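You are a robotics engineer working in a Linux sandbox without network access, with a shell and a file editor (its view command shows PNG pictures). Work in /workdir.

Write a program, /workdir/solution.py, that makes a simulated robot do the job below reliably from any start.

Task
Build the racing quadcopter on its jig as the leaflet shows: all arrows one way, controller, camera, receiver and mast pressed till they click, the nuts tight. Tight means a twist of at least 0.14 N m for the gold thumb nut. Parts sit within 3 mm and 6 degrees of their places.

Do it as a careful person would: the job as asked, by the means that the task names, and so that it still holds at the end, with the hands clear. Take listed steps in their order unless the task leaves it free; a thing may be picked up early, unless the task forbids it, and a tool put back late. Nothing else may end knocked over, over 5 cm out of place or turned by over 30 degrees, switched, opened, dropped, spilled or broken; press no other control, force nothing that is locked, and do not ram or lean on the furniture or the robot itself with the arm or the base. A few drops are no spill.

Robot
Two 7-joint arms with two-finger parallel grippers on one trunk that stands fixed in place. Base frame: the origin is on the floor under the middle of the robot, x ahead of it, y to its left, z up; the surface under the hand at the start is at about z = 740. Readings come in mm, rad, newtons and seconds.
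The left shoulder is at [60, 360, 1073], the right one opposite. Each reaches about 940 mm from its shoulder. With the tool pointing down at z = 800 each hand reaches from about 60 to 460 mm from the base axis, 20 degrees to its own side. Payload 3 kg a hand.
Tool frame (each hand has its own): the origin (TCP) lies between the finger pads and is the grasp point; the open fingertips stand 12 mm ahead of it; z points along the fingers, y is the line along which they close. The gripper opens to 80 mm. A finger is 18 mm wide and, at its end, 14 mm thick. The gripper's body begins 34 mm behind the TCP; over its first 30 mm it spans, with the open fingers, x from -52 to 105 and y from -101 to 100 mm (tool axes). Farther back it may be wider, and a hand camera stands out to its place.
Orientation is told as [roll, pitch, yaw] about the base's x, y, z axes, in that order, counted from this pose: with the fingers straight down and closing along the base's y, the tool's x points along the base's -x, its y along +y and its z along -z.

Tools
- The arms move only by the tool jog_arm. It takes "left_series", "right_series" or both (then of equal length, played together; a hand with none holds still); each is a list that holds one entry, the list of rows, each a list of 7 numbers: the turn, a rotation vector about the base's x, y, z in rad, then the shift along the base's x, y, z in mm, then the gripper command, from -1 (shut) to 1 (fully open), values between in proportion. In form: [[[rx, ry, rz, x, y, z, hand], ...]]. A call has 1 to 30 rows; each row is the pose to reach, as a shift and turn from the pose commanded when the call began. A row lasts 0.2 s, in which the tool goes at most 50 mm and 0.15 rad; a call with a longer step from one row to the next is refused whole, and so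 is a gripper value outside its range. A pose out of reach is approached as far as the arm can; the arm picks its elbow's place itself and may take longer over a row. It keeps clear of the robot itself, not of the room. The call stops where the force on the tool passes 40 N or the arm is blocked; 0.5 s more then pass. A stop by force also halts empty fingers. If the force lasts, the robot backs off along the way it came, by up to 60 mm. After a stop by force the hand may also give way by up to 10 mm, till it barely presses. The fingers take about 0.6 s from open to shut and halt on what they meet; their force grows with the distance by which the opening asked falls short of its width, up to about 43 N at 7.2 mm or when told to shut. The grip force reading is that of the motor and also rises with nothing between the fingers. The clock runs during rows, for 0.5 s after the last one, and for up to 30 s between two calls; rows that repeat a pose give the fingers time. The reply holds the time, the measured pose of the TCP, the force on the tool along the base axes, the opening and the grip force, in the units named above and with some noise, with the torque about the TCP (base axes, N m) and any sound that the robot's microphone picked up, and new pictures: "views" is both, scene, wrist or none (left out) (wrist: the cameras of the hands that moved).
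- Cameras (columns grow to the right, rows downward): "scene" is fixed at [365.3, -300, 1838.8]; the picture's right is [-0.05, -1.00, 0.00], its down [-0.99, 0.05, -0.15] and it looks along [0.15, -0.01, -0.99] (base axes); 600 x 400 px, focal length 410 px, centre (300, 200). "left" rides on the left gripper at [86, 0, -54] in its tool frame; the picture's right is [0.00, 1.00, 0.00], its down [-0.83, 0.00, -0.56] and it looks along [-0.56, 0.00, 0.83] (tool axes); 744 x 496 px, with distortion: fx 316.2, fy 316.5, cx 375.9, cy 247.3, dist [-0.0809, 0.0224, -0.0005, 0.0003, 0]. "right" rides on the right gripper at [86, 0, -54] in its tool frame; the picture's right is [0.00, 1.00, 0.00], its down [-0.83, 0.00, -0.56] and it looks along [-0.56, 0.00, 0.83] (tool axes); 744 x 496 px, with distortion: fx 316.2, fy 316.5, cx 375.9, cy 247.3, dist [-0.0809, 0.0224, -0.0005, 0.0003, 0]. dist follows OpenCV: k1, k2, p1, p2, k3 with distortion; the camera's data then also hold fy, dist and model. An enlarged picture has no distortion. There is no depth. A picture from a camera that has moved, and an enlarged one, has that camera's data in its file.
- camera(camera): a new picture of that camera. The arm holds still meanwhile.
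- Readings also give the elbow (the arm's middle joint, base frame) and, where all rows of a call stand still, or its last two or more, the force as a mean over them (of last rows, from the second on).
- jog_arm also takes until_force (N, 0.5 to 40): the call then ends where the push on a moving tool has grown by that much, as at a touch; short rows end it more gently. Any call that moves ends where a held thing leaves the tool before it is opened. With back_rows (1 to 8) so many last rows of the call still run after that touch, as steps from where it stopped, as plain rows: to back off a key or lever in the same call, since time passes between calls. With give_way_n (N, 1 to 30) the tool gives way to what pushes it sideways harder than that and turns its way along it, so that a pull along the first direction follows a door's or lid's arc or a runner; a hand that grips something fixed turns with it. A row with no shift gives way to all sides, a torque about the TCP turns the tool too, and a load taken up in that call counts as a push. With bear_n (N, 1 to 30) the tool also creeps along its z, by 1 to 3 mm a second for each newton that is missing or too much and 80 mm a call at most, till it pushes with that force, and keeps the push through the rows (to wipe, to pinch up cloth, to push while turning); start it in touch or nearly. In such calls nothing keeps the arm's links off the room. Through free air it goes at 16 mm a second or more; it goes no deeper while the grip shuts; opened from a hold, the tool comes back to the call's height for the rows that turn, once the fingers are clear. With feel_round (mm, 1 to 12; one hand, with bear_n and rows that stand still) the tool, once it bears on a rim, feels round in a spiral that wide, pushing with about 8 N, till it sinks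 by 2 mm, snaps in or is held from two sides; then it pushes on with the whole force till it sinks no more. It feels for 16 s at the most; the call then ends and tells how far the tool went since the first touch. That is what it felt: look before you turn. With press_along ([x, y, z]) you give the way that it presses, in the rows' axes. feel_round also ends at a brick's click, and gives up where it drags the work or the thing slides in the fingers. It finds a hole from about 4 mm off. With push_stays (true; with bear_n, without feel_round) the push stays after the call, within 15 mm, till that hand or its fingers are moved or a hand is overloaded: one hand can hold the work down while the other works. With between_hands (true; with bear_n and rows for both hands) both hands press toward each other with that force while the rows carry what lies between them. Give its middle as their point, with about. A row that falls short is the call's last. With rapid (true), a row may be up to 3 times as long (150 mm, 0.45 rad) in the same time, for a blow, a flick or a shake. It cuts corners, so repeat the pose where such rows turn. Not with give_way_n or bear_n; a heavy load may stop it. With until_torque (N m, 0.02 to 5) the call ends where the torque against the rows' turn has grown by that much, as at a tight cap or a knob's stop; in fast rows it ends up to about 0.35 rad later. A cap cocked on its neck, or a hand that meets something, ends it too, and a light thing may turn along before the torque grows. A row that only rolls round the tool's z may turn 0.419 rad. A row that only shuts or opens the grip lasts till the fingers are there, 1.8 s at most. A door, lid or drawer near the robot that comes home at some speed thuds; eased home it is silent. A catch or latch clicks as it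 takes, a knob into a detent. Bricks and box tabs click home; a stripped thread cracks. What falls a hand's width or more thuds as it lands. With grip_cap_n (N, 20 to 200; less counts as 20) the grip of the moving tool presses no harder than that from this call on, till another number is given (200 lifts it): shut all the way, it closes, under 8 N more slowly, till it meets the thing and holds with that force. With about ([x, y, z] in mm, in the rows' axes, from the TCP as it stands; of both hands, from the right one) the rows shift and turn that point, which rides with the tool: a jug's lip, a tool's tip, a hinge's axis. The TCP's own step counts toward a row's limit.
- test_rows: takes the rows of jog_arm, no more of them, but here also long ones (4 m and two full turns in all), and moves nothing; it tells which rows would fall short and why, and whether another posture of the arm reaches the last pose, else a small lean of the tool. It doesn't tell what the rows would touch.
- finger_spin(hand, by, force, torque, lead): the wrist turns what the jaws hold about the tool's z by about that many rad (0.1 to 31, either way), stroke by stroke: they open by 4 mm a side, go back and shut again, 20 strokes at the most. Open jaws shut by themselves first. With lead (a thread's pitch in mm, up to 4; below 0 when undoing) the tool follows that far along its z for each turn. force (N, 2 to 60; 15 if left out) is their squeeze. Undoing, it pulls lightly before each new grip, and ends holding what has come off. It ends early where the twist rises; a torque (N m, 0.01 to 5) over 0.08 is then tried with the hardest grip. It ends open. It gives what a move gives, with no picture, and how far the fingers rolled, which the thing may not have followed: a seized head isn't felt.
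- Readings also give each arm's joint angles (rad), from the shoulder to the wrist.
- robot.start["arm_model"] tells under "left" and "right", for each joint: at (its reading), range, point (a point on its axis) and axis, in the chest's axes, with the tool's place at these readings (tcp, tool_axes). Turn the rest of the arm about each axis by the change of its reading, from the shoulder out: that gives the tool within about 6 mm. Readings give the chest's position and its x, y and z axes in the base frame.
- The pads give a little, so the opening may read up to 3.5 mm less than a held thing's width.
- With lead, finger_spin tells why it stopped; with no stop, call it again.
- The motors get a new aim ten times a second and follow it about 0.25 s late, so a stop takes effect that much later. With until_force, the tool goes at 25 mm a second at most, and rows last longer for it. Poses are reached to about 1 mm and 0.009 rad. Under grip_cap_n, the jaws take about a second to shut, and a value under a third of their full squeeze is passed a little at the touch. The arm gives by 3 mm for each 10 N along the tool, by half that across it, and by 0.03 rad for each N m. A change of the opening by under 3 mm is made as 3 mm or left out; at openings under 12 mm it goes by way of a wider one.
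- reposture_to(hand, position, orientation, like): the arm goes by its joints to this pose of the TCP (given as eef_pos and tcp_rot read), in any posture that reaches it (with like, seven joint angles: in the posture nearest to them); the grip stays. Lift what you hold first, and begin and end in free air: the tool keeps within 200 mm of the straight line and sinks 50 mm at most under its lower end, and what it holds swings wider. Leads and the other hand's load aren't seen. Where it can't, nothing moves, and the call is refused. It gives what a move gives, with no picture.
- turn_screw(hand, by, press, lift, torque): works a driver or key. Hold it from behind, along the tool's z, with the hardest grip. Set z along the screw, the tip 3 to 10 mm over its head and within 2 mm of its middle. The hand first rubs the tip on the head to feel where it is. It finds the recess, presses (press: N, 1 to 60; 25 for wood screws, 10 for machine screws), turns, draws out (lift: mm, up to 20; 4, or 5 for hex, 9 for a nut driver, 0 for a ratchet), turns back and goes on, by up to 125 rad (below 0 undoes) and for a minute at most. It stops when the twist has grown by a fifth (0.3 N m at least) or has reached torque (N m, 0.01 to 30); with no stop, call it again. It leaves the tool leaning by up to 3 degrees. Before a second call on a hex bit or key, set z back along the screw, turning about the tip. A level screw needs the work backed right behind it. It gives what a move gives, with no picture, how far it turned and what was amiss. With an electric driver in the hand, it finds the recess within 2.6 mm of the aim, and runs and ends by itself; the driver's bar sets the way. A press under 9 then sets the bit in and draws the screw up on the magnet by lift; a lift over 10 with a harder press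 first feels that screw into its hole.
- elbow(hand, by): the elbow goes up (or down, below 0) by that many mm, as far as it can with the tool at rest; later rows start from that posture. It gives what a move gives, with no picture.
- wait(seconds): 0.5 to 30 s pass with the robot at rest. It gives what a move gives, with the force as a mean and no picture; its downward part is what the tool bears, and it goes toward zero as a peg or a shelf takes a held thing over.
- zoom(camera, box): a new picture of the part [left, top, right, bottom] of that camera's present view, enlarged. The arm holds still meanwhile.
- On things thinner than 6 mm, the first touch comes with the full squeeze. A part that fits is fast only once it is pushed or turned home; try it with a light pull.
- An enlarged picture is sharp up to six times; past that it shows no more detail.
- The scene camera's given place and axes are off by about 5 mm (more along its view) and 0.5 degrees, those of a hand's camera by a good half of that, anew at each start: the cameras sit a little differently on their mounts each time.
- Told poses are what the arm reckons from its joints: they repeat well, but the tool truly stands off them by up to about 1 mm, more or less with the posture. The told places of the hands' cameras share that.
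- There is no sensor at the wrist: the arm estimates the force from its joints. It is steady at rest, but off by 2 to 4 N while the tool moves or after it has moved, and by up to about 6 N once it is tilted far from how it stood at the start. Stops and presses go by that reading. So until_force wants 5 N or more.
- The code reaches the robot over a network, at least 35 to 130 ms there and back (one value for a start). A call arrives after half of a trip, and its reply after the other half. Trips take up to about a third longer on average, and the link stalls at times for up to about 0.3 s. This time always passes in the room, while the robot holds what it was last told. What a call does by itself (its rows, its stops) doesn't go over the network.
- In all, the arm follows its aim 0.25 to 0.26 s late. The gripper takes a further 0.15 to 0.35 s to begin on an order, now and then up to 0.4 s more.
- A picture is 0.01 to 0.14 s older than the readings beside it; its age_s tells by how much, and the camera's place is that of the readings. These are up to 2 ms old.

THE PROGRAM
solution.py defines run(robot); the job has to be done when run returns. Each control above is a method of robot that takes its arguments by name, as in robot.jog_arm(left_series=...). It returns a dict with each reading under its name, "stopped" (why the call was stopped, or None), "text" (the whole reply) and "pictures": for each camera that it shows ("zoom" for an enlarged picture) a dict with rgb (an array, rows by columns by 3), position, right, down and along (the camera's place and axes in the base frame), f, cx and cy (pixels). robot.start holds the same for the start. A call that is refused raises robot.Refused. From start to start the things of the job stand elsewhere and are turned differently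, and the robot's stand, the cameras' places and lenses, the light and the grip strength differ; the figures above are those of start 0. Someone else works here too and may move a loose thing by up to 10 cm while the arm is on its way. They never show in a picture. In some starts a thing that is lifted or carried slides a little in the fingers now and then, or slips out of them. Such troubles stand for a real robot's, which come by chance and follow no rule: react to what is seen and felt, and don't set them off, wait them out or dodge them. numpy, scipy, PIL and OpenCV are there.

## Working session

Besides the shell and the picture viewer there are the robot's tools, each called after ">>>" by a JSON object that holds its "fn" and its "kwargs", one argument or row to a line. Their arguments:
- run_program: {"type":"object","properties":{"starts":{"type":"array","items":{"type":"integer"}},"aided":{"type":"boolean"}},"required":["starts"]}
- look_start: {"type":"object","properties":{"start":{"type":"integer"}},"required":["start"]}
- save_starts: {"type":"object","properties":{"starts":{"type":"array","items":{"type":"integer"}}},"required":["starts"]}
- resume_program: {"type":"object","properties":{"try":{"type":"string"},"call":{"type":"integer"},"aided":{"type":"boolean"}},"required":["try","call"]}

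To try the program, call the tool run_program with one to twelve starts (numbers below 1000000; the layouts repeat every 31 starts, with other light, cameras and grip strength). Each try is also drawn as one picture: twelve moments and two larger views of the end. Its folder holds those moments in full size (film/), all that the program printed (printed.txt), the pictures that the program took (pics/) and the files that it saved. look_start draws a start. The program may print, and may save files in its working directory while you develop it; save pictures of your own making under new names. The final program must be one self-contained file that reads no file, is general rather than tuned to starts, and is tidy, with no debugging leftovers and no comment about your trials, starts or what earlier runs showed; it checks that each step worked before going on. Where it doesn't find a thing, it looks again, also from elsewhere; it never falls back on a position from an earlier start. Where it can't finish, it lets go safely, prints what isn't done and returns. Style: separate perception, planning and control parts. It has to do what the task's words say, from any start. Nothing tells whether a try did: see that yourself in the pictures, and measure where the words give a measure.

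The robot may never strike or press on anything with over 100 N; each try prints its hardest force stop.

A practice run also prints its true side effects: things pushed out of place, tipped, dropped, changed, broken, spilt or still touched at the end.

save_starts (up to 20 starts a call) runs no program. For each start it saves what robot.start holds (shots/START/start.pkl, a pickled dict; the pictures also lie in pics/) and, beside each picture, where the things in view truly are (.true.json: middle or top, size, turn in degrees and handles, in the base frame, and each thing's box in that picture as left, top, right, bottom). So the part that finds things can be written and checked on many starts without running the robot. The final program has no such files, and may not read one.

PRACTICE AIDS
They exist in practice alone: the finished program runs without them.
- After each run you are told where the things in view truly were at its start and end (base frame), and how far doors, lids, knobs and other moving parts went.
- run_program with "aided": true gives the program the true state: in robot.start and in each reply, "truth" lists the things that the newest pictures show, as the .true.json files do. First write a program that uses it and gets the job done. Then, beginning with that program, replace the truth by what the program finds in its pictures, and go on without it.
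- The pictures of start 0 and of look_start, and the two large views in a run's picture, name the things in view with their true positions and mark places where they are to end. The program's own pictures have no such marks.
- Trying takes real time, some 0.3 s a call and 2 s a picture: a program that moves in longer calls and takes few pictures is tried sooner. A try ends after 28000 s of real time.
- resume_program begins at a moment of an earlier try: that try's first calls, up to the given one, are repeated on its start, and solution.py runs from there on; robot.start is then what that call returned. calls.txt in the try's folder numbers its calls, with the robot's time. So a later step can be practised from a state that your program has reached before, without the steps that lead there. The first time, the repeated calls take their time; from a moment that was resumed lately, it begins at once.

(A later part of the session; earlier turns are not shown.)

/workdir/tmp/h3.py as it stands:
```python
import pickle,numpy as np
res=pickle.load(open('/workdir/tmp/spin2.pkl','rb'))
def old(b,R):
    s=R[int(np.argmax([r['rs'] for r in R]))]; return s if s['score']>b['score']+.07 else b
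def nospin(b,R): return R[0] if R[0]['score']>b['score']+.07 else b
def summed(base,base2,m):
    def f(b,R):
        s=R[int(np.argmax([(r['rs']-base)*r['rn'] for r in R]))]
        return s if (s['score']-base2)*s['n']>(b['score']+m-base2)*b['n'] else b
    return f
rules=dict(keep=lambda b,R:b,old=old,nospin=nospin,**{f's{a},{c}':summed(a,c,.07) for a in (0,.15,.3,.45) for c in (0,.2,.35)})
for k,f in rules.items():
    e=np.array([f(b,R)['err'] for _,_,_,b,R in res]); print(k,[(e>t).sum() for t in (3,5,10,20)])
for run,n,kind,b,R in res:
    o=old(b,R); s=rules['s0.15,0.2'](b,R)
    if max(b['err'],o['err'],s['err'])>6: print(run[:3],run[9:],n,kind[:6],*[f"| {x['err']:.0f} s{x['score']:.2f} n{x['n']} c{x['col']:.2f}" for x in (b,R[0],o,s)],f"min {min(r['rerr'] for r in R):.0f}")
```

```bash
cd /workdir; cat src/f_*
```

```text
# =====================================================================================
# Perception, part 3: keeping the world up to date from pictures
# =====================================================================================

SURE = 0.53  # the score from which a thing counts as seen
FIRST_LOOK, SECOND_LOOK = 2.0, 1.5  # how far off (mm) a part may be after the survey, and after a search for it
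WALL_GAP = 19.0  # between the table and the walls
FINGERS = Shape([(None, solid) for solid in finger_solids(FULLY_OPEN)])
SEARCH_ORDER = ("bottom plate", "top plate", "deck plate", "orange arm", "white arm", "mast", "power board",
                "controller", "receiver", "camera", "standoff", "nut")


def mount_from_fingers(view, tool):
    """A picture of the open fingers in the tool's frame, its camera set to where it truly sits."""
    view = view.within(tool)
    view.hiders, view.mask = [], None
    steps = grid((7, 0.5), (7, 0.5), (9, 1.5), 0, 0, 0)
    steps[:, :3] = steps[:, :3] @ view.camera[:3, :3].T
    rough = best_step(FINGERS, np.eye(4), [view], steps, 0.3)[0]
    fit = refine(FINGERS, rough, [view], [2, 2, 2, 0.001, 0.001, 0.001], (1, 0.6, 0.4))
    view.camera = inverse(fit.pose) @ view.camera
    return view


def calibrate(mounts, finger_views, shots, jig):
    """Refines the cameras' mounts and the jig's pose together. A shot is (number of its mount, tool pose, view)."""
    def mount(k, numbers):
        return mounts[k] @ motion(numbers[6 * k + 6:6 * k + 12])

    sights = [(FINGERS, view, lambda numbers, k=k: inverse(mount(k, numbers))) for k, view in enumerate(finger_views)]
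    sights += [(SHAPES["jig"], view,
                lambda numbers, k=k, tool=tool: inverse(tool @ mount(k, numbers)) @ moved(jig, numbers))
               for k, tool, view in shots]
    spreads = np.r_[3, 3, 1, 0.001, 0.001, 0.02, np.tile([1, 1, 1, 0.006, 0.006, 0.006], len(mounts))]
    numbers = align(sights, spreads, (4, 2.5, 1.5, 1, 0.6, 0.4), 400)[0]
    return [mount(k, numbers) for k in range(len(mounts))], moved(jig, numbers)


def hidden_by(views, things):
    return [view.behind([thing.body for thing in things]) for view in views]


def find_furniture(world, views):
    """Adds the leaflets and the walls behind the table's edges."""
    for entry in find_leaflets(views, world.jig.pose):
        world.things.append(Thing("leaflet", entry.pose, 2 + 30 * (entry.score < 0.55)))
    views = hidden_by(views, world.things[1:])
    for heading in (-np.pi / 2, 0):
        out, distance, score = find_table_edge(views, world.jig.pose, heading)
        if score > 0.3:
            world.walls.append((out, distance + WALL_GAP))


def find_holders(world, views):
    """Adds the rack and the peg strip, which stand beside the jig."""
    views = hidden_by(views, [thing for thing in world.things if thing is not world.jig])
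    for kind in ("rack", "peg strip"):
        fixtures = [thing for thing in world.things if thing.kind in ("jig", "rack")]
        entry = find_wooden(kind, views, world.level, world.jig.middle - [0, 110, 0], fixtures)
        log("found", kind, entry.pose[:2, 3].round(), round(yaw_of(entry.pose) / DEG), round(entry.score, 2))  #dev
        if entry.score > 0.25:
            world.things.append(Thing(kind, entry.pose, 2.0))


def find_parts(world, views, kinds, tumbled=False):
    """Adds those parts of these kinds that are not yet known, and notes where doubtful ones lie."""
    views = hidden_by(views, [thing for thing in world.things
                              if thing.kind == "leaflet" or "plate" in thing.kind and not thing.seat])
    for kind in kinds:
        for _ in range(2):
            own = hidden_by(views, [thing for thing in world.mistakable(kind)
                                    if "plate" not in kind and alike(thing.kind, kind)])
            count, usual = world.missing(kind), patterns(kind)[:USUAL_RESTS.get(kind, 1)]
            known = [thing for thing in world.things if thing.kind not in KIT] + world.mistakable(kind)
            entries = distinct(find(world, usual, own, False), known) if count else []
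            if tumbled and sum(entry.score > 0.72 for entry in entries) < count:
                entries += [entry for pattern in patterns(kind) for entry in find(world, [pattern], own, True)]
                entries = distinct(entries, known)
            for entry in entries[:count]:
                log("found", kind, apply(entry.pose, SHAPES[kind].middle).round(), round(entry.score, 2), round(tilt_of(entry.pose) / DEG))  #dev
                if entry.score > SURE:
                    thing = Thing(kind, entry.pose, SECOND_LOOK if tumbled else FIRST_LOOK)
                    if thing.low[2] < world.level - 1.5 and not thing.reaches_over(world.jig):
                        thing.put(laid_flat(kind, thing.pose, world.level, thing.middle + 1e4 * UP), thing.doubt)
                    world.things.append(thing)
                    views = hidden_by(views, [thing]) if "plate" in kind else views
                elif entry.score > 0.3:
                    world.hints.append(entry)


def find_everything(world, views):
    find_furniture(world, views)
    find_parts(world, views, SEARCH_ORDER[:3])
    find_holders(world, views)
    find_parts(world, views, SEARCH_ORDER[3:])
    find_clutter(world, views)


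def find_clutter(world, views):
    pitch, first = 5.0, np.array([30, -180])
    places = (np.stack(np.mgrid[:200, :340], -1) + first) * pitch
    views = hidden_by(views, [thing for thing in world.things if thing.kind == "leaflet"])
    heights = clutter_heights(views, world.things, places.reshape(-1, 2), world.level).reshape(places.shape[:2])
    heights = np.nan_to_num(heights, nan=5).astype(np.float32)
    heights = cv2.morphologyEx(heights, cv2.MORPH_OPEN, np.ones((2, 2), np.uint8))
    world.clutter = first - 1, np.pad(cv2.dilate(heights, np.ones((3, 3), np.uint8)), 1), pitch


def laid_flat(kind, pose, level, eye):
    """The nearest pose in which the thing rests on that level, moved along the line of sight."""
    shape, rest = SHAPES[kind], rests(kind)[rest_of(kind, pose)]
    up = rest[2, :3]
    if kind in ROUND and abs(up[2]) < 0.9:
        up = np.r_[unit(pose[2, :2]) * norm(up[:2]), up[2]]
    axis, middle = np.cross(pose[:3, :3] @ up, UP), apply(pose, shape.middle)
    pose = shift(*middle) @ turn(*unit(axis) * np.arcsin(min(norm(axis), 1))) @ shift(*-middle) @ pose
    ray = middle - eye
    return shift(*ray * (level - lowest(shape, pose)) / ray[2]) @ pose


def resting_fit(world, thing, pose, view):
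    """The fit of a loose part from about this pose, flat on what lies under it if that suits the picture."""
    kind, shape = thing.kind, thing.shape
    spins = 0 if kind in ROUND and pose[2, 2] > 0.9 else (0.11, max(0.02, 1.2 / shape.radius))
    rough = best_step(shape, pose, [view], grid((6, 1.2), (6, 1.2), 0, 0, 0, spins), 0.7)[0]
    fits = [refine(shape, start, [view], [3, 3, 2.5, 0.1, 0.1, 0.1], reaches, 300)
            for start, reaches in ((rough, (1.5, 1, 0.6, 0.4, 0.3)), (pose, (5, 3, 2, 1.2, 0.7, 0.4, 0.3)))]
    best = max(fits, key=lambda fit: fit.score)
    under = world.heights(apply(best.pose, part_points(kind))[:, :2], 0, [
        other for other in world.others(thing) if other.low[2] < lowest(shape, best.pose) + 1
        and other.kind != "leaflet" and (other.kind not in KIT or thing.lies_on(other))])
    flats = [refine(shape, laid_flat(kind, best.pose, level, view.eye), [view], [2, 2, 0.15, 0.001, 0.001, 0.1],
                    (1.5, 0.8, 0.4, 0.3), 300)
             for level in {world.level, *np.percentile(under, (30, 80), method="nearest")}]
    flat_fit = max(flats, key=lambda fit: fit.score)
    log("  close", kind, round(best.score, 2), round(flat_fit.score, 2), round(tilt_of(best.pose) / DEG, 1))  #dev
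    return max(flat_fit, best._replace(score=0.88 * best.score), key=lambda fit: fit.score)


def squared_rests(kind, pose, level):
    """A box-like part in all its rests on that level, with its sides in the places that they have in this pose."""
    x, y, _ = min(pose[:3, :3].T, key=lambda axis: abs(axis[2]))
    middle, body = apply(pose, SHAPES[kind].solids[0].middle), SHAPES[kind].solids[0].middle
    return [flat(*middle[:2], level, np.arctan2(y, x) + k * np.pi / 2) @ shift(*-apply(rest, body)[:2]) @ rest
            for rest in rests(kind) for k in range(4)]


def close_fit(world, thing, view):
    """A loose part's pose in a close picture, and its score."""
    def fit_from(start):
        pose, score = resting_fit(world, thing, start, view)
        pattern = patterns(thing.kind)[rest_of(thing.kind, pose)]
        if thing.kind not in BOXES:
            pose = right_way_round(pattern, pose, [view], [1, 1, 0.3, 0.01, 0.01, 0.05], (1, 0.6, 0.3))
        return Found(thing.kind, pose, score * min(1.0, pattern.scores(pose[None], [view])[0] / 0.5) ** 0.5)

    fits = [fit_from(thing.pose @ flip) for flip in [np.eye(4)] + FLIPS.get(thing.kind, [])]
    best = max(fits, key=lambda fit: fit.score)
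    if thing.kind in BOXES and 0.35 < best.score < 0.85:
        fits += map(fit_from, squared_rests(thing.kind, best.pose, max(world.level, thing.low[2])))
    return max(fits, key=lambda fit: fit.score)[1:]


def held_fit(view, tool, load):
    """The load with its pose in the fingers as the picture shows it, and a score. It may have slid."""
    shape, view = load.thing.shape, view.within(tool)
    thin = 0.03 if "plate" in load.thing.kind else 0.006
    best = refine(shape, load.hold, [view], [1.0, 0.3, 0.25, thin, 0.012, 0.008], (1.5, 0.8, 0.4, 0.25, 0.2))
    slides = grid((12, 1), 0, (8, 1), 0, (0.36, max(0.03, 1 / shape.radius)), 0)
    roughs = [best_step(shape, load.hold, [view], slides, 0.5)]
    if load.pinch.axis is None and load.thing.kind not in ROUND:  # it may also have spun about the pin that is held
        pin_at, slides = shift(*load.pinch.point), grid((3, 1.5), (1.5, 1.5), (4.5, 1.5), 0, (0.15, 0.03), 0)
        roughs += [best_step(shape, load.hold @ pin_at @ turn(z=spin) @ inverse(pin_at), [view], slides, 0.5)
                   for spin in np.arange(-36, 37, 2) * DEG]
    rough = max(roughs, key=lambda entry: entry[1])[0]
    slid = refine(shape, rough, [view], [2, 0.5, 2, 0.03, 0.06, 0.02], (1.5, 1, 0.6, 0.4, 0.25, 0.2))
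    log("  held", load.thing.kind, round(best.score, 2), step_between(load.hold, best.pose) * [1, 1, 1, 57, 57, 57], round(slid.score, 2), step_between(load.hold, slid.pose) * [1, 1, 1, 57, 57, 57])  #dev
    best = slid if slid.score > best.score + 0.07 else best
    return load._replace(hold=best.pose), best.score


@functools.lru_cache(maxsize=2)
def build_shape(filled):
    """The jig with parts on these seats, as one shape. The motor arms' ends have too much play to go by."""
    members = [(SHAPES["jig"], np.eye(4))] + [(SHAPES[SEATS[k].kind], SEATS[k].pose) for k in filled]
    return Shape([(None, apply(pose, solid.corners)) for shape, pose in members for solid in shape.solids],
                 [(None, apply(pose, mark)) for shape, pose in members for _, mark in shape.marks],
                 trusted=lambda points: (points[:, 2] < 20.7) | (np.abs(points[:, 1]) < 30))


def build_fit(world, view):
    """The jig's pose as this picture shows the jig and what is built on it."""
    shape = build_shape(tuple(k for k, seat in enumerate(SEATS) if world.occupant(seat)))
    rough = best_step(shape, world.jig.pose, [view], grid((2.5, 0.5), (2.5, 0.5), 0, 0, 0, 0), 0.25, 2500)[0]
    near, far = (refine(shape, start, [view], [1, 1, 0.25, 0.001, 0.001, 0.005], (*wide, 0.8, 0.5, 0.3, 0.25), 2500)
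                 for start, wide in ((world.jig.pose, [1.5]), (rough, [])))
    fit = far if far.score > near.score + 0.02 else near
    log("  build", round(fit.score, 2), step_between(world.jig.pose, fit.pose) * [1, 1, 1, 57, 57, 57])  #dev
    return fit


def is_seated(world, seat, view):
    """Whether the picture shows a part on this seat, the right way round."""
    shape = SHAPES[seat.kind]
    home = build_fit(world, view.behind([(shape, world.jig.pose @ seat.pose)])).pose @ seat.pose
    bounds, reaches = [1.5, 1.5, 0.7, 0.02, 0.02, 0.04], (1.2, 0.7, 0.4, 0.3)
    fit = refine(shape, home, [view], bounds, (2,) + reaches)
    off = step_between(home, right_way_round(patterns(seat.kind)[0], fit.pose, [view], bounds, reaches))
    log("  seated?", seat.kind, round(fit.score, 2), off * [1, 1, 1, 57, 57, 57])  #dev
    arrow_seen = shape.marks[0][0] is None or (arrow_match(shape, fit.pose, [view]) or 0) > 0.5
    turned = norm(off[3:5 if seat.kind in ROUND else 6])
    return arrow_seen and fit.score > 0.45 and norm(off[:3]) < 2.5 and turned < 5 * DEG


def missed_in(views, thing, world):
    """Whether the pictures show the place of a part well, and show that it is not there."""
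    tall = [other for other in world.others(thing, world.jig)
            if other.high[2] > thing.high[2] and other.shape.radius > 50]
    views = best_views(thing.shape, thing.pose, hidden_by(views, tall), 3)
    points = apply(thing.pose, thing.shape.points)
    if not views or max(view.sees(points).mean() for view in views) < 0.8:
        return False
    poses = stepped(thing.shape, thing.pose, grid((3, 1.5), (3, 1.5), 0, 0, 0, 0))
    return patterns(thing.kind)[rest_of(thing.kind, thing.pose)].scores(poses, views).max() < 0.55


def knocked_off(views, thing, world):
    """Whether the pictures show enough of a part's seat, and show that it no longer sits there."""
    over = [other for other in world.others(thing)
            if other.kind in KIT and (not other.seat or other.low[2] > thing.low[2] + 1)]
    views = best_views(thing.shape, thing.pose, hidden_by(views, over)) if views else []
    if not any(view.sees(apply(thing.pose, thing.shape.points)).mean() > 0.3 for view in views):
        return False
    pose, score = refine(thing.shape, thing.pose, views, [1.5, 1.5, 0.5, 0.01, 0.01, 0.02], (2, 1.2, 0.8), 200)
    log("  on seat?", thing.kind, round(score, 2), round(judge(patterns(thing.kind)[0], pose, views), 2))  #dev
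    return score < 0.42 and judge(patterns(thing.kind)[0], pose, views) < 0.3
```

```bash
cd /workdir; cat tmp/h2.py; cat >> tmp/h3.py <<'EOF'
print()
def gated(th,a,c,m=.07):
    def f(b,R):
        RR=R if b['score']<th else R[:1]
        s=RR[int(np.argmax([(r['rs']-a)*r['rn'] for r in RR]))]
        return s if (s['score']-c)*s['n']>(b['score']+m-c)*b['n'] else b
    return f
for th in (.3,.35,.4,.45,.5,1):
  for a,c in ((.3,.35),(.4,.35),(.3,.3),(0.35,0.2)):
    f=gated(th,a,c)
    e=np.array([f(b,R)['err'] for _,_,_,b,R in res]); print(th,a,c,[(e>t).sum() for t in (3,5,10,20)])
EOF
python3 tmp/h3.py | tail -90
```

```text
exec(open('/workdir/tmp/load.py').read())
import re
res=[]; t0=time.time()
for i,(run,n,kind,p,l) in enumerate(pickle.load(open('tmp/spin.pkl','rb'))):
    s=[float(x) for x in re.findall(r'(\d\.\d+) \[',l)]
    if not(s[0]<0.72 or (len(s)>1 and s[1]>s[0]+.04) or i%8==0): continue
    v,w,d=vload(run,n); tool=d['tool']; hold=d['load'][1]; shape=SHAPES[kind]; pinch=PINCHES[kind][p]
    c=min((t['centre'] for t in d['truth'] if NAMES.get(t['name'])==kind),key=lambda c:norm(c-apply(tool@hold,shape.middle)))
    view=v.within(tool)
    def info(fit): 
        return dict(pose=fit.pose,score=fit.score,n=len(outline(shape,fit.pose,view,500)[0]),err=norm(apply(tool@fit.pose,shape.middle)-c),col=patterns(kind)[0].scores((tool@fit.pose)[None],[v])[0])
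    thin = 0.03 if "plate" in kind else 0.006
    best=info(refine(shape,hold,[view],[1.0,0.3,0.25,thin,0.012,0.008],(1.5,0.8,0.4,0.25,0.2)))
    slides = grid((12, 1), 0, (8, 1), 0, (0.36, max(0.03, 1 / shape.radius)), 0)
    roughs=[best_step(shape,hold,[view],slides,0.5)]
    pin_at, slides = shift(*pinch.point), grid((3, 1.5), (1.5, 1.5), (4.5, 1.5), 0, (0.15, 0.03), 0)
    roughs += [best_step(shape, hold @ pin_at @ turn(z=spin) @ inverse(pin_at), [view], slides, 0.5) for spin in np.arange(-36, 37, 2) * DEG]
    R=[dict(rs=r[1],rn=len(outline(shape,r[0],view,160)[0]),rerr=norm(apply(tool@r[0],shape.middle)-c)) for r in roughs]
    want={0}|{int(np.argmax([(r['rs']-b)*r['rn'] for r in R])) for b in (0,.15,.3,.45)}|{int(np.argmax([r['rs'] for r in R]))}
    for k in want: R[k].update(info(refine(shape,roughs[k][0],[view],[2,0.5,2,0.03,0.06,0.02],(1.5,1,0.6,0.4,0.25,0.2))))
    res.append((run,n,kind,best,R))
pickle.dump(res,open('tmp/spin2.pkl','wb')); print(len(res),time.time()-t0)
s0,0 [np.int64(59), np.int64(39), np.int64(30), np.int64(27)]
s0,0.2 [np.int64(44), np.int64(26), np.int64(15), np.int64(12)]
s0,0.35 [np.int64(37), np.int64(20), np.int64(8), np.int64(5)]
s0.15,0 [np.int64(55), np.int64(37), np.int64(26), np.int64(22)]
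s0.15,0.2 [np.int64(43), np.int64(25), np.int64(14), np.int64(11)]
s0.15,0.35 [np.int64(37), np.int64(19), np.int64(7), np.int64(4)]
s0.3,0 [np.int64(51), np.int64(29), np.int64(18), np.int64(11)]
s0.3,0.2 [np.int64(45), np.int64(23), np.int64(11), np.int64(6)]
s0.3,0.35 [np.int64(40), np.int64(20), np.int64(7), np.int64(3)]
s0.45,0 [np.int64(46), np.int64(25), np.int64(10), np.int64(4)]
s0.45,0.2 [np.int64(44), np.int64(23), np.int64(8), np.int64(3)]
s0.45,0.35 [np.int64(41), np.int64(22), np.int64(7), np.int64(2)]
027 118 35 bottom | 8 s0.23 n384 c0.60 | 16 s0.34 n412 c0.75 | 5 s0.65 n382 c0.83 | 5 s0.65 n382 c0.83 min 2
028 104 39 orange | 3 s0.68 n154 c0.38 | 3 s0.72 n154 c0.37 | 3 s0.68 n154 c0.38 | 31 s0.52 n278 c0.35 min 3
028 130 23 orange | 2 s0.52 n180 c0.33 | 2 s0.69 n179 c0.33 | 7 s0.64 n158 c0.30 | 2 s0.52 n180 c0.33 min 2
028 130 24 orange | 7 s0.58 n159 c0.34 | 11 s0.55 n163 c0.35 | 7 s0.58 n159 c0.34 | 7 s0.58 n159 c0.34 min 6
028 130 25 orange | 7 s0.60 n158 c0.31 | 12 s0.56 n163 c0.32 | 7 s0.60 n158 c0.31 | 7 s0.60 n158 c0.31 min 2
028 131 21 white  | 3 s0.50 n178 c0.32 | 7 s0.67 n182 c0.33 | 2 s0.58 n177 c0.31 | 26 s0.52 n238 c0.38 min 4
029 155 12 bottom | 10 s0.27 n447 c0.49 | 15 s0.37 n450 c0.39 | 1 s0.83 n424 c0.80 | 1 s0.83 n424 c0.80 min 1
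029 163 34 bottom | 20 s0.20 n444 c0.44 | 8 s0.31 n377 c0.39 | 0 s0.82 n404 c0.84 | 0 s0.82 n404 c0.84 min 2
030 154 34 bottom | 9 s0.28 n462 c0.66 | 12 s0.30 n455 c0.65 | 3 s0.60 n468 c0.93 | 3 s0.60 n468 c0.93 min 5
030 164 40 orange | 1 s0.68 n254 c0.68 | 4 s0.66 n260 c0.66 | 30 s0.76 n188 c0.36 | 1 s0.68 n254 c0.68 min 2
030 164 42 orange | 29 s0.73 n188 c0.35 | 29 s0.64 n177 c0.33 | 29 s0.73 n188 c0.35 | 0 s0.73 n255 c0.62 min 1
030 164 51 orange | 1 s0.63 n191 c0.32 | 4 s0.77 n200 c0.37 | 22 s0.80 n184 c0.36 | 1 s0.63 n191 c0.32 min 3
030 164 62 orange | 1 s0.63 n179 c0.33 | 3 s0.71 n158 c0.35 | 1 s0.63 n179 c0.33 | 25 s0.57 n244 c0.42 min 2
030 164 64 orange | 3 s0.68 n142 c0.35 | 3 s0.68 n139 c0.35 | 3 s0.68 n142 c0.35 | 32 s0.51 n290 c0.34 min 2
030 166 44 white  | 1 s0.42 n247 c0.60 | 1 s0.68 n254 c0.70 | 22 s0.70 n133 c0.35 | 1 s0.42 n247 c0.60 min 1
030 166 45 white  | 24 s0.63 n130 c0.36 | 24 s0.73 n132 c0.36 | 29 s0.73 n157 c0.36 | 2 s0.76 n287 c0.79 min 3
030 166 46 white  | 29 s0.68 n157 c0.36 | 29 s0.72 n156 c0.36 | 29 s0.68 n157 c0.36 | 3 s0.63 n282 c0.73 min 1
030 174 30 bottom | 6 s0.14 n386 c0.60 | 3 s0.19 n397 c0.76 | 5 s0.62 n387 c0.84 | 5 s0.62 n388 c0.84 min 3
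030 175 23 orange | 6 s0.37 n346 c0.74 | 11 s0.54 n330 c0.88 | 1 s0.93 n354 c0.95 | 1 s0.93 n354 c0.95 min 1
033 189 23 white  | 1 s0.57 n178 c0.30 | 8 s0.60 n180 c0.34 | 1 s0.57 n178 c0.30 | 30 s0.51 n296 c0.62 min 2
033 194 30 bottom | 26 s0.14 n423 c0.45 | 19 s0.21 n353 c0.43 | 2 s0.82 n409 c0.77 | 2 s0.82 n409 c0.77 min 2
033 195 37 orange | 2 s0.61 n268 c0.69 | 3 s0.68 n269 c0.69 | 32 s0.71 n171 c0.36 | 2 s0.61 n268 c0.69 min 2
033 195 38 orange | 32 s0.73 n170 c0.40 | 32 s0.73 n171 c0.41 | 32 s0.73 n170 c0.40 | 4 s0.63 n246 c0.61 min 2
033 195 39 orange | 32 s0.71 n170 c0.34 | 32 s0.73 n170 c0.35 | 32 s0.71 n170 c0.34 | 4 s0.73 n268 c0.63 min 2
036 223 19 orange | 3 s0.57 n159 c0.34 | 3 s0.66 n165 c0.34 | 3 s0.57 n159 c0.34 | 28 s0.44 n291 c0.30 min 3
036 223 34 orange | 3 s0.54 n178 c0.34 | 2 s0.66 n177 c0.33 | 3 s0.54 n178 c0.34 | 27 s0.56 n231 c0.32 min 3
036 223 114 white  | 8 s0.29 n302 c0.69 | 20 s0.37 n317 c0.75 | 11 s0.37 n308 c0.72 | 11 s0.37 n308 c0.72 min 5
036 225 27 bottom | 19 s0.17 n421 c0.39 | 11 s0.29 n380 c0.44 | 0 s0.83 n410 c0.85 | 0 s0.83 n410 c0.85 min 1
036 226 38 orange | 2 s0.52 n269 c0.64 | 4 s0.63 n273 c0.62 | 31 s0.71 n190 c0.35 | 2 s0.52 n269 c0.64 min 2
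036 226 49 orange | 2 s0.52 n196 c0.32 | 6 s0.62 n205 c0.34 | 19 s0.66 n177 c0.36 | 2 s0.52 n196 c0.32 min 4
036 226 50 orange | 19 s0.70 n172 c0.36 | 19 s0.70 n172 c0.36 | 19 s0.70 n172 c0.36 | 6 s0.71 n215 c0.39 min 4
036 226 51 orange | 19 s0.70 n172 c0.33 | 19 s0.70 n172 c0.33 | 19 s0.70 n172 c0.33 | 12 s0.56 n281 c0.35 min 4
036 226 60 orange | 4 s0.47 n181 c0.31 | 6 s0.73 n191 c0.36 | 7 s0.74 n192 c0.36 | 4 s0.47 n181 c0.31 min 5
038 234 13 orange | 3 s0.57 n179 c0.34 | 3 s0.78 n194 c0.34 | 10 s0.79 n172 c0.36 | 31 s0.56 n292 c0.39 min 2
038 234 14 orange | 9 s0.64 n133 c0.37 | 9 s0.62 n131 c0.35 | 9 s0.64 n133 c0.37 | 38 s0.46 n315 c0.36 min 1
038 234 15 orange | 8 s0.67 n131 c0.36 | 8 s0.62 n151 c0.35 | 8 s0.67 n131 c0.36 | 8 s0.67 n131 c0.36 min 4
038 234 22 white  | 2 s0.49 n162 c0.33 | 2 s0.66 n174 c0.31 | 20 s0.62 n164 c0.32 | 32 s0.43 n274 c0.27 min 2
038 234 23 white  | 20 s0.63 n164 c0.31 | 21 s0.62 n164 c0.34 | 20 s0.63 n164 c0.31 | 20 s0.63 n164 c0.31 min 1
038 237 26 orange | 1 s0.55 n256 c0.68 | 3 s0.72 n254 c0.68 | 28 s0.79 n186 c0.36 | 3 s0.72 n254 c0.68 min 2
038 237 27 orange | 31 s0.45 n159 c0.36 | 30 s0.44 n150 c0.36 | 31 s0.45 n159 c0.36 | 2 s0.63 n269 c0.65 min 1
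038 237 28 orange | 30 s0.41 n153 c0.35 | 30 s0.64 n149 c0.35 | 32 s0.63 n133 c0.35 | 1 s0.71 n266 c0.67 min 2
038 237 29 orange | 31 s0.58 n133 c0.35 | 31 s0.60 n131 c0.35 | 31 s0.58 n133 c0.35 | 1 s0.69 n266 c0.67 min 3
038 237 38 orange | 1 s0.52 n255 c0.67 | 3 s0.70 n255 c0.65 | 30 s0.74 n170 c0.35 | 3 s0.70 n255 c0.66 min 2
038 237 49 orange | 1 s0.62 n259 c0.73 | 3 s0.73 n257 c0.68 | 32 s0.71 n169 c0.33 | 1 s0.62 n259 c0.73 min 2
038 237 50 orange | 34 s0.57 n130 c0.36 | 34 s0.62 n131 c0.36 | 34 s0.57 n130 c0.36 | 34 s0.57 n130 c0.36 min 2
038 237 51 orange | 33 s0.59 n131 c0.35 | 33 s0.63 n130 c0.36 | 33 s0.59 n131 c0.35 | 5 s0.57 n270 c0.61 min 3
038 237 60 orange | 1 s0.62 n261 c0.65 | 4 s0.68 n263 c0.63 | 30 s0.73 n183 c0.35 | 1 s0.62 n261 c0.65 min 2
038 237 71 orange | 1 s0.64 n257 c0.65 | 4 s0.61 n266 c0.67 | 32 s0.72 n172 c0.36 | 1 s0.64 n257 c0.65 min 2
038 237 72 orange | 34 s0.63 n131 c0.36 | 34 s0.66 n131 c0.36 | 34 s0.63 n131 c0.36 | 2 s0.66 n269 c0.66 min 2
038 237 73 orange | 33 s0.62 n131 c0.35 | 33 s0.62 n130 c0.35 | 33 s0.62 n131 c0.35 | 6 s0.55 n271 c0.58 min 5
038 237 82 orange | 1 s0.56 n250 c0.65 | 3 s0.66 n249 c0.66 | 28 s0.74 n187 c0.35 | 3 s0.66 n249 c0.66 min 2
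038 237 87 orange | 1 s0.54 n249 c0.73 | 4 s0.63 n255 c0.65 | 31 s0.71 n170 c0.35 | 4 s0.63 n255 c0.65 min 2
038 237 99 orange | 0 s0.47 n250 c0.61 | 4 s0.69 n254 c0.64 | 17 s0.70 n189 c0.33 | 4 s0.69 n254 c0.64 min 2
038 237 110 orange | 1 s0.56 n259 c0.69 | 3 s0.70 n260 c0.67 | 31 s0.72 n142 c0.35 | 3 s0.70 n260 c0.67 min 2
038 245 90 white  | 4 s0.39 n310 c0.38 | 3 s0.48 n292 c0.53 | 8 s0.56 n312 c0.48 | 8 s0.56 n312 c0.48 min 1
038 245 91 white  | 8 s0.57 n317 c0.79 | 10 s0.61 n318 c0.79 | 8 s0.57 n317 c0.79 | 8 s0.57 n317 c0.79 min 3

0.3 0.3 0.35 [np.int64(50), np.int64(32), np.int64(17), np.int64(12)]
0.3 0.4 0.35 [np.int64(50), np.int64(32), np.int64(17), np.int64(12)]
0.3 0.3 0.3 [np.int64(51), np.int64(33), np.int64(17), np.int64(12)]
0.3 0.35 0.2 [np.int64(51), np.int64(33), np.int64(17), np.int64(12)]
0.35 0.3 0.35 [np.int64(49), np.int64(31), np.int64(17), np.int64(12)]
0.35 0.4 0.35 [np.int64(49), np.int64(31), np.int64(17), np.int64(12)]
0.35 0.3 0.3 [np.int64(50), np.int64(32), np.int64(17), np.int64(12)]
0.35 0.35 0.2 [np.int64(50), np.int64(32), np.int64(17), np.int64(12)]
0.4 0.3 0.35 [np.int64(48), np.int64(30), np.int64(16), np.int64(12)]
0.4 0.4 0.35 [np.int64(48), np.int64(30), np.int64(16), np.int64(12)]
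0.4 0.3 0.3 [np.int64(49), np.int64(31), np.int64(16), np.int64(12)]
0.4 0.35 0.2 [np.int64(49), np.int64(31), np.int64(16), np.int64(12)]
0.45 0.3 0.35 [np.int64(46), np.int64(28), np.int64(14), np.int64(10)]
0.45 0.4 0.35 [np.int64(47), np.int64(29), np.int64(14), np.int64(10)]
0.45 0.3 0.3 [np.int64(47), np.int64(29), np.int64(14), np.int64(10)]
0.45 0.35 0.2 [np.int64(47), np.int64(29), np.int64(14), np.int64(10)]
0.5 0.3 0.35 [np.int64(46), np.int64(27), np.int64(14), np.int64(10)]
0.5 0.4 0.35 [np.int64(47), np.int64(29), np.int64(14), np.int64(10)]
0.5 0.3 0.3 [np.int64(47), np.int64(28), np.int64(14), np.int64(10)]
0.5 0.35 0.2 [np.int64(48), np.int64(30), np.int64(15), np.int64(11)]
1 0.3 0.35 [np.int64(40), np.int64(20), np.int64(7), np.int64(3)]Traceback (most recent call last):
  File "/workdir/tmp/h3.py", line 27, in <module>
    e=np.array([f(b,R)['err'] for _,_,_,b,R in res]); print(th,a,c,[(e>t).sum() for t in (3,5,10,20)])
                ~^^^^^
  File "/workdir/tmp/h3.py", line 22, in f
    return s if (s['score']-c)*s['n']>(b['score']+m-c)*b['n'] else b
                 ~^^^^^^^^^
KeyError: 'score'
```

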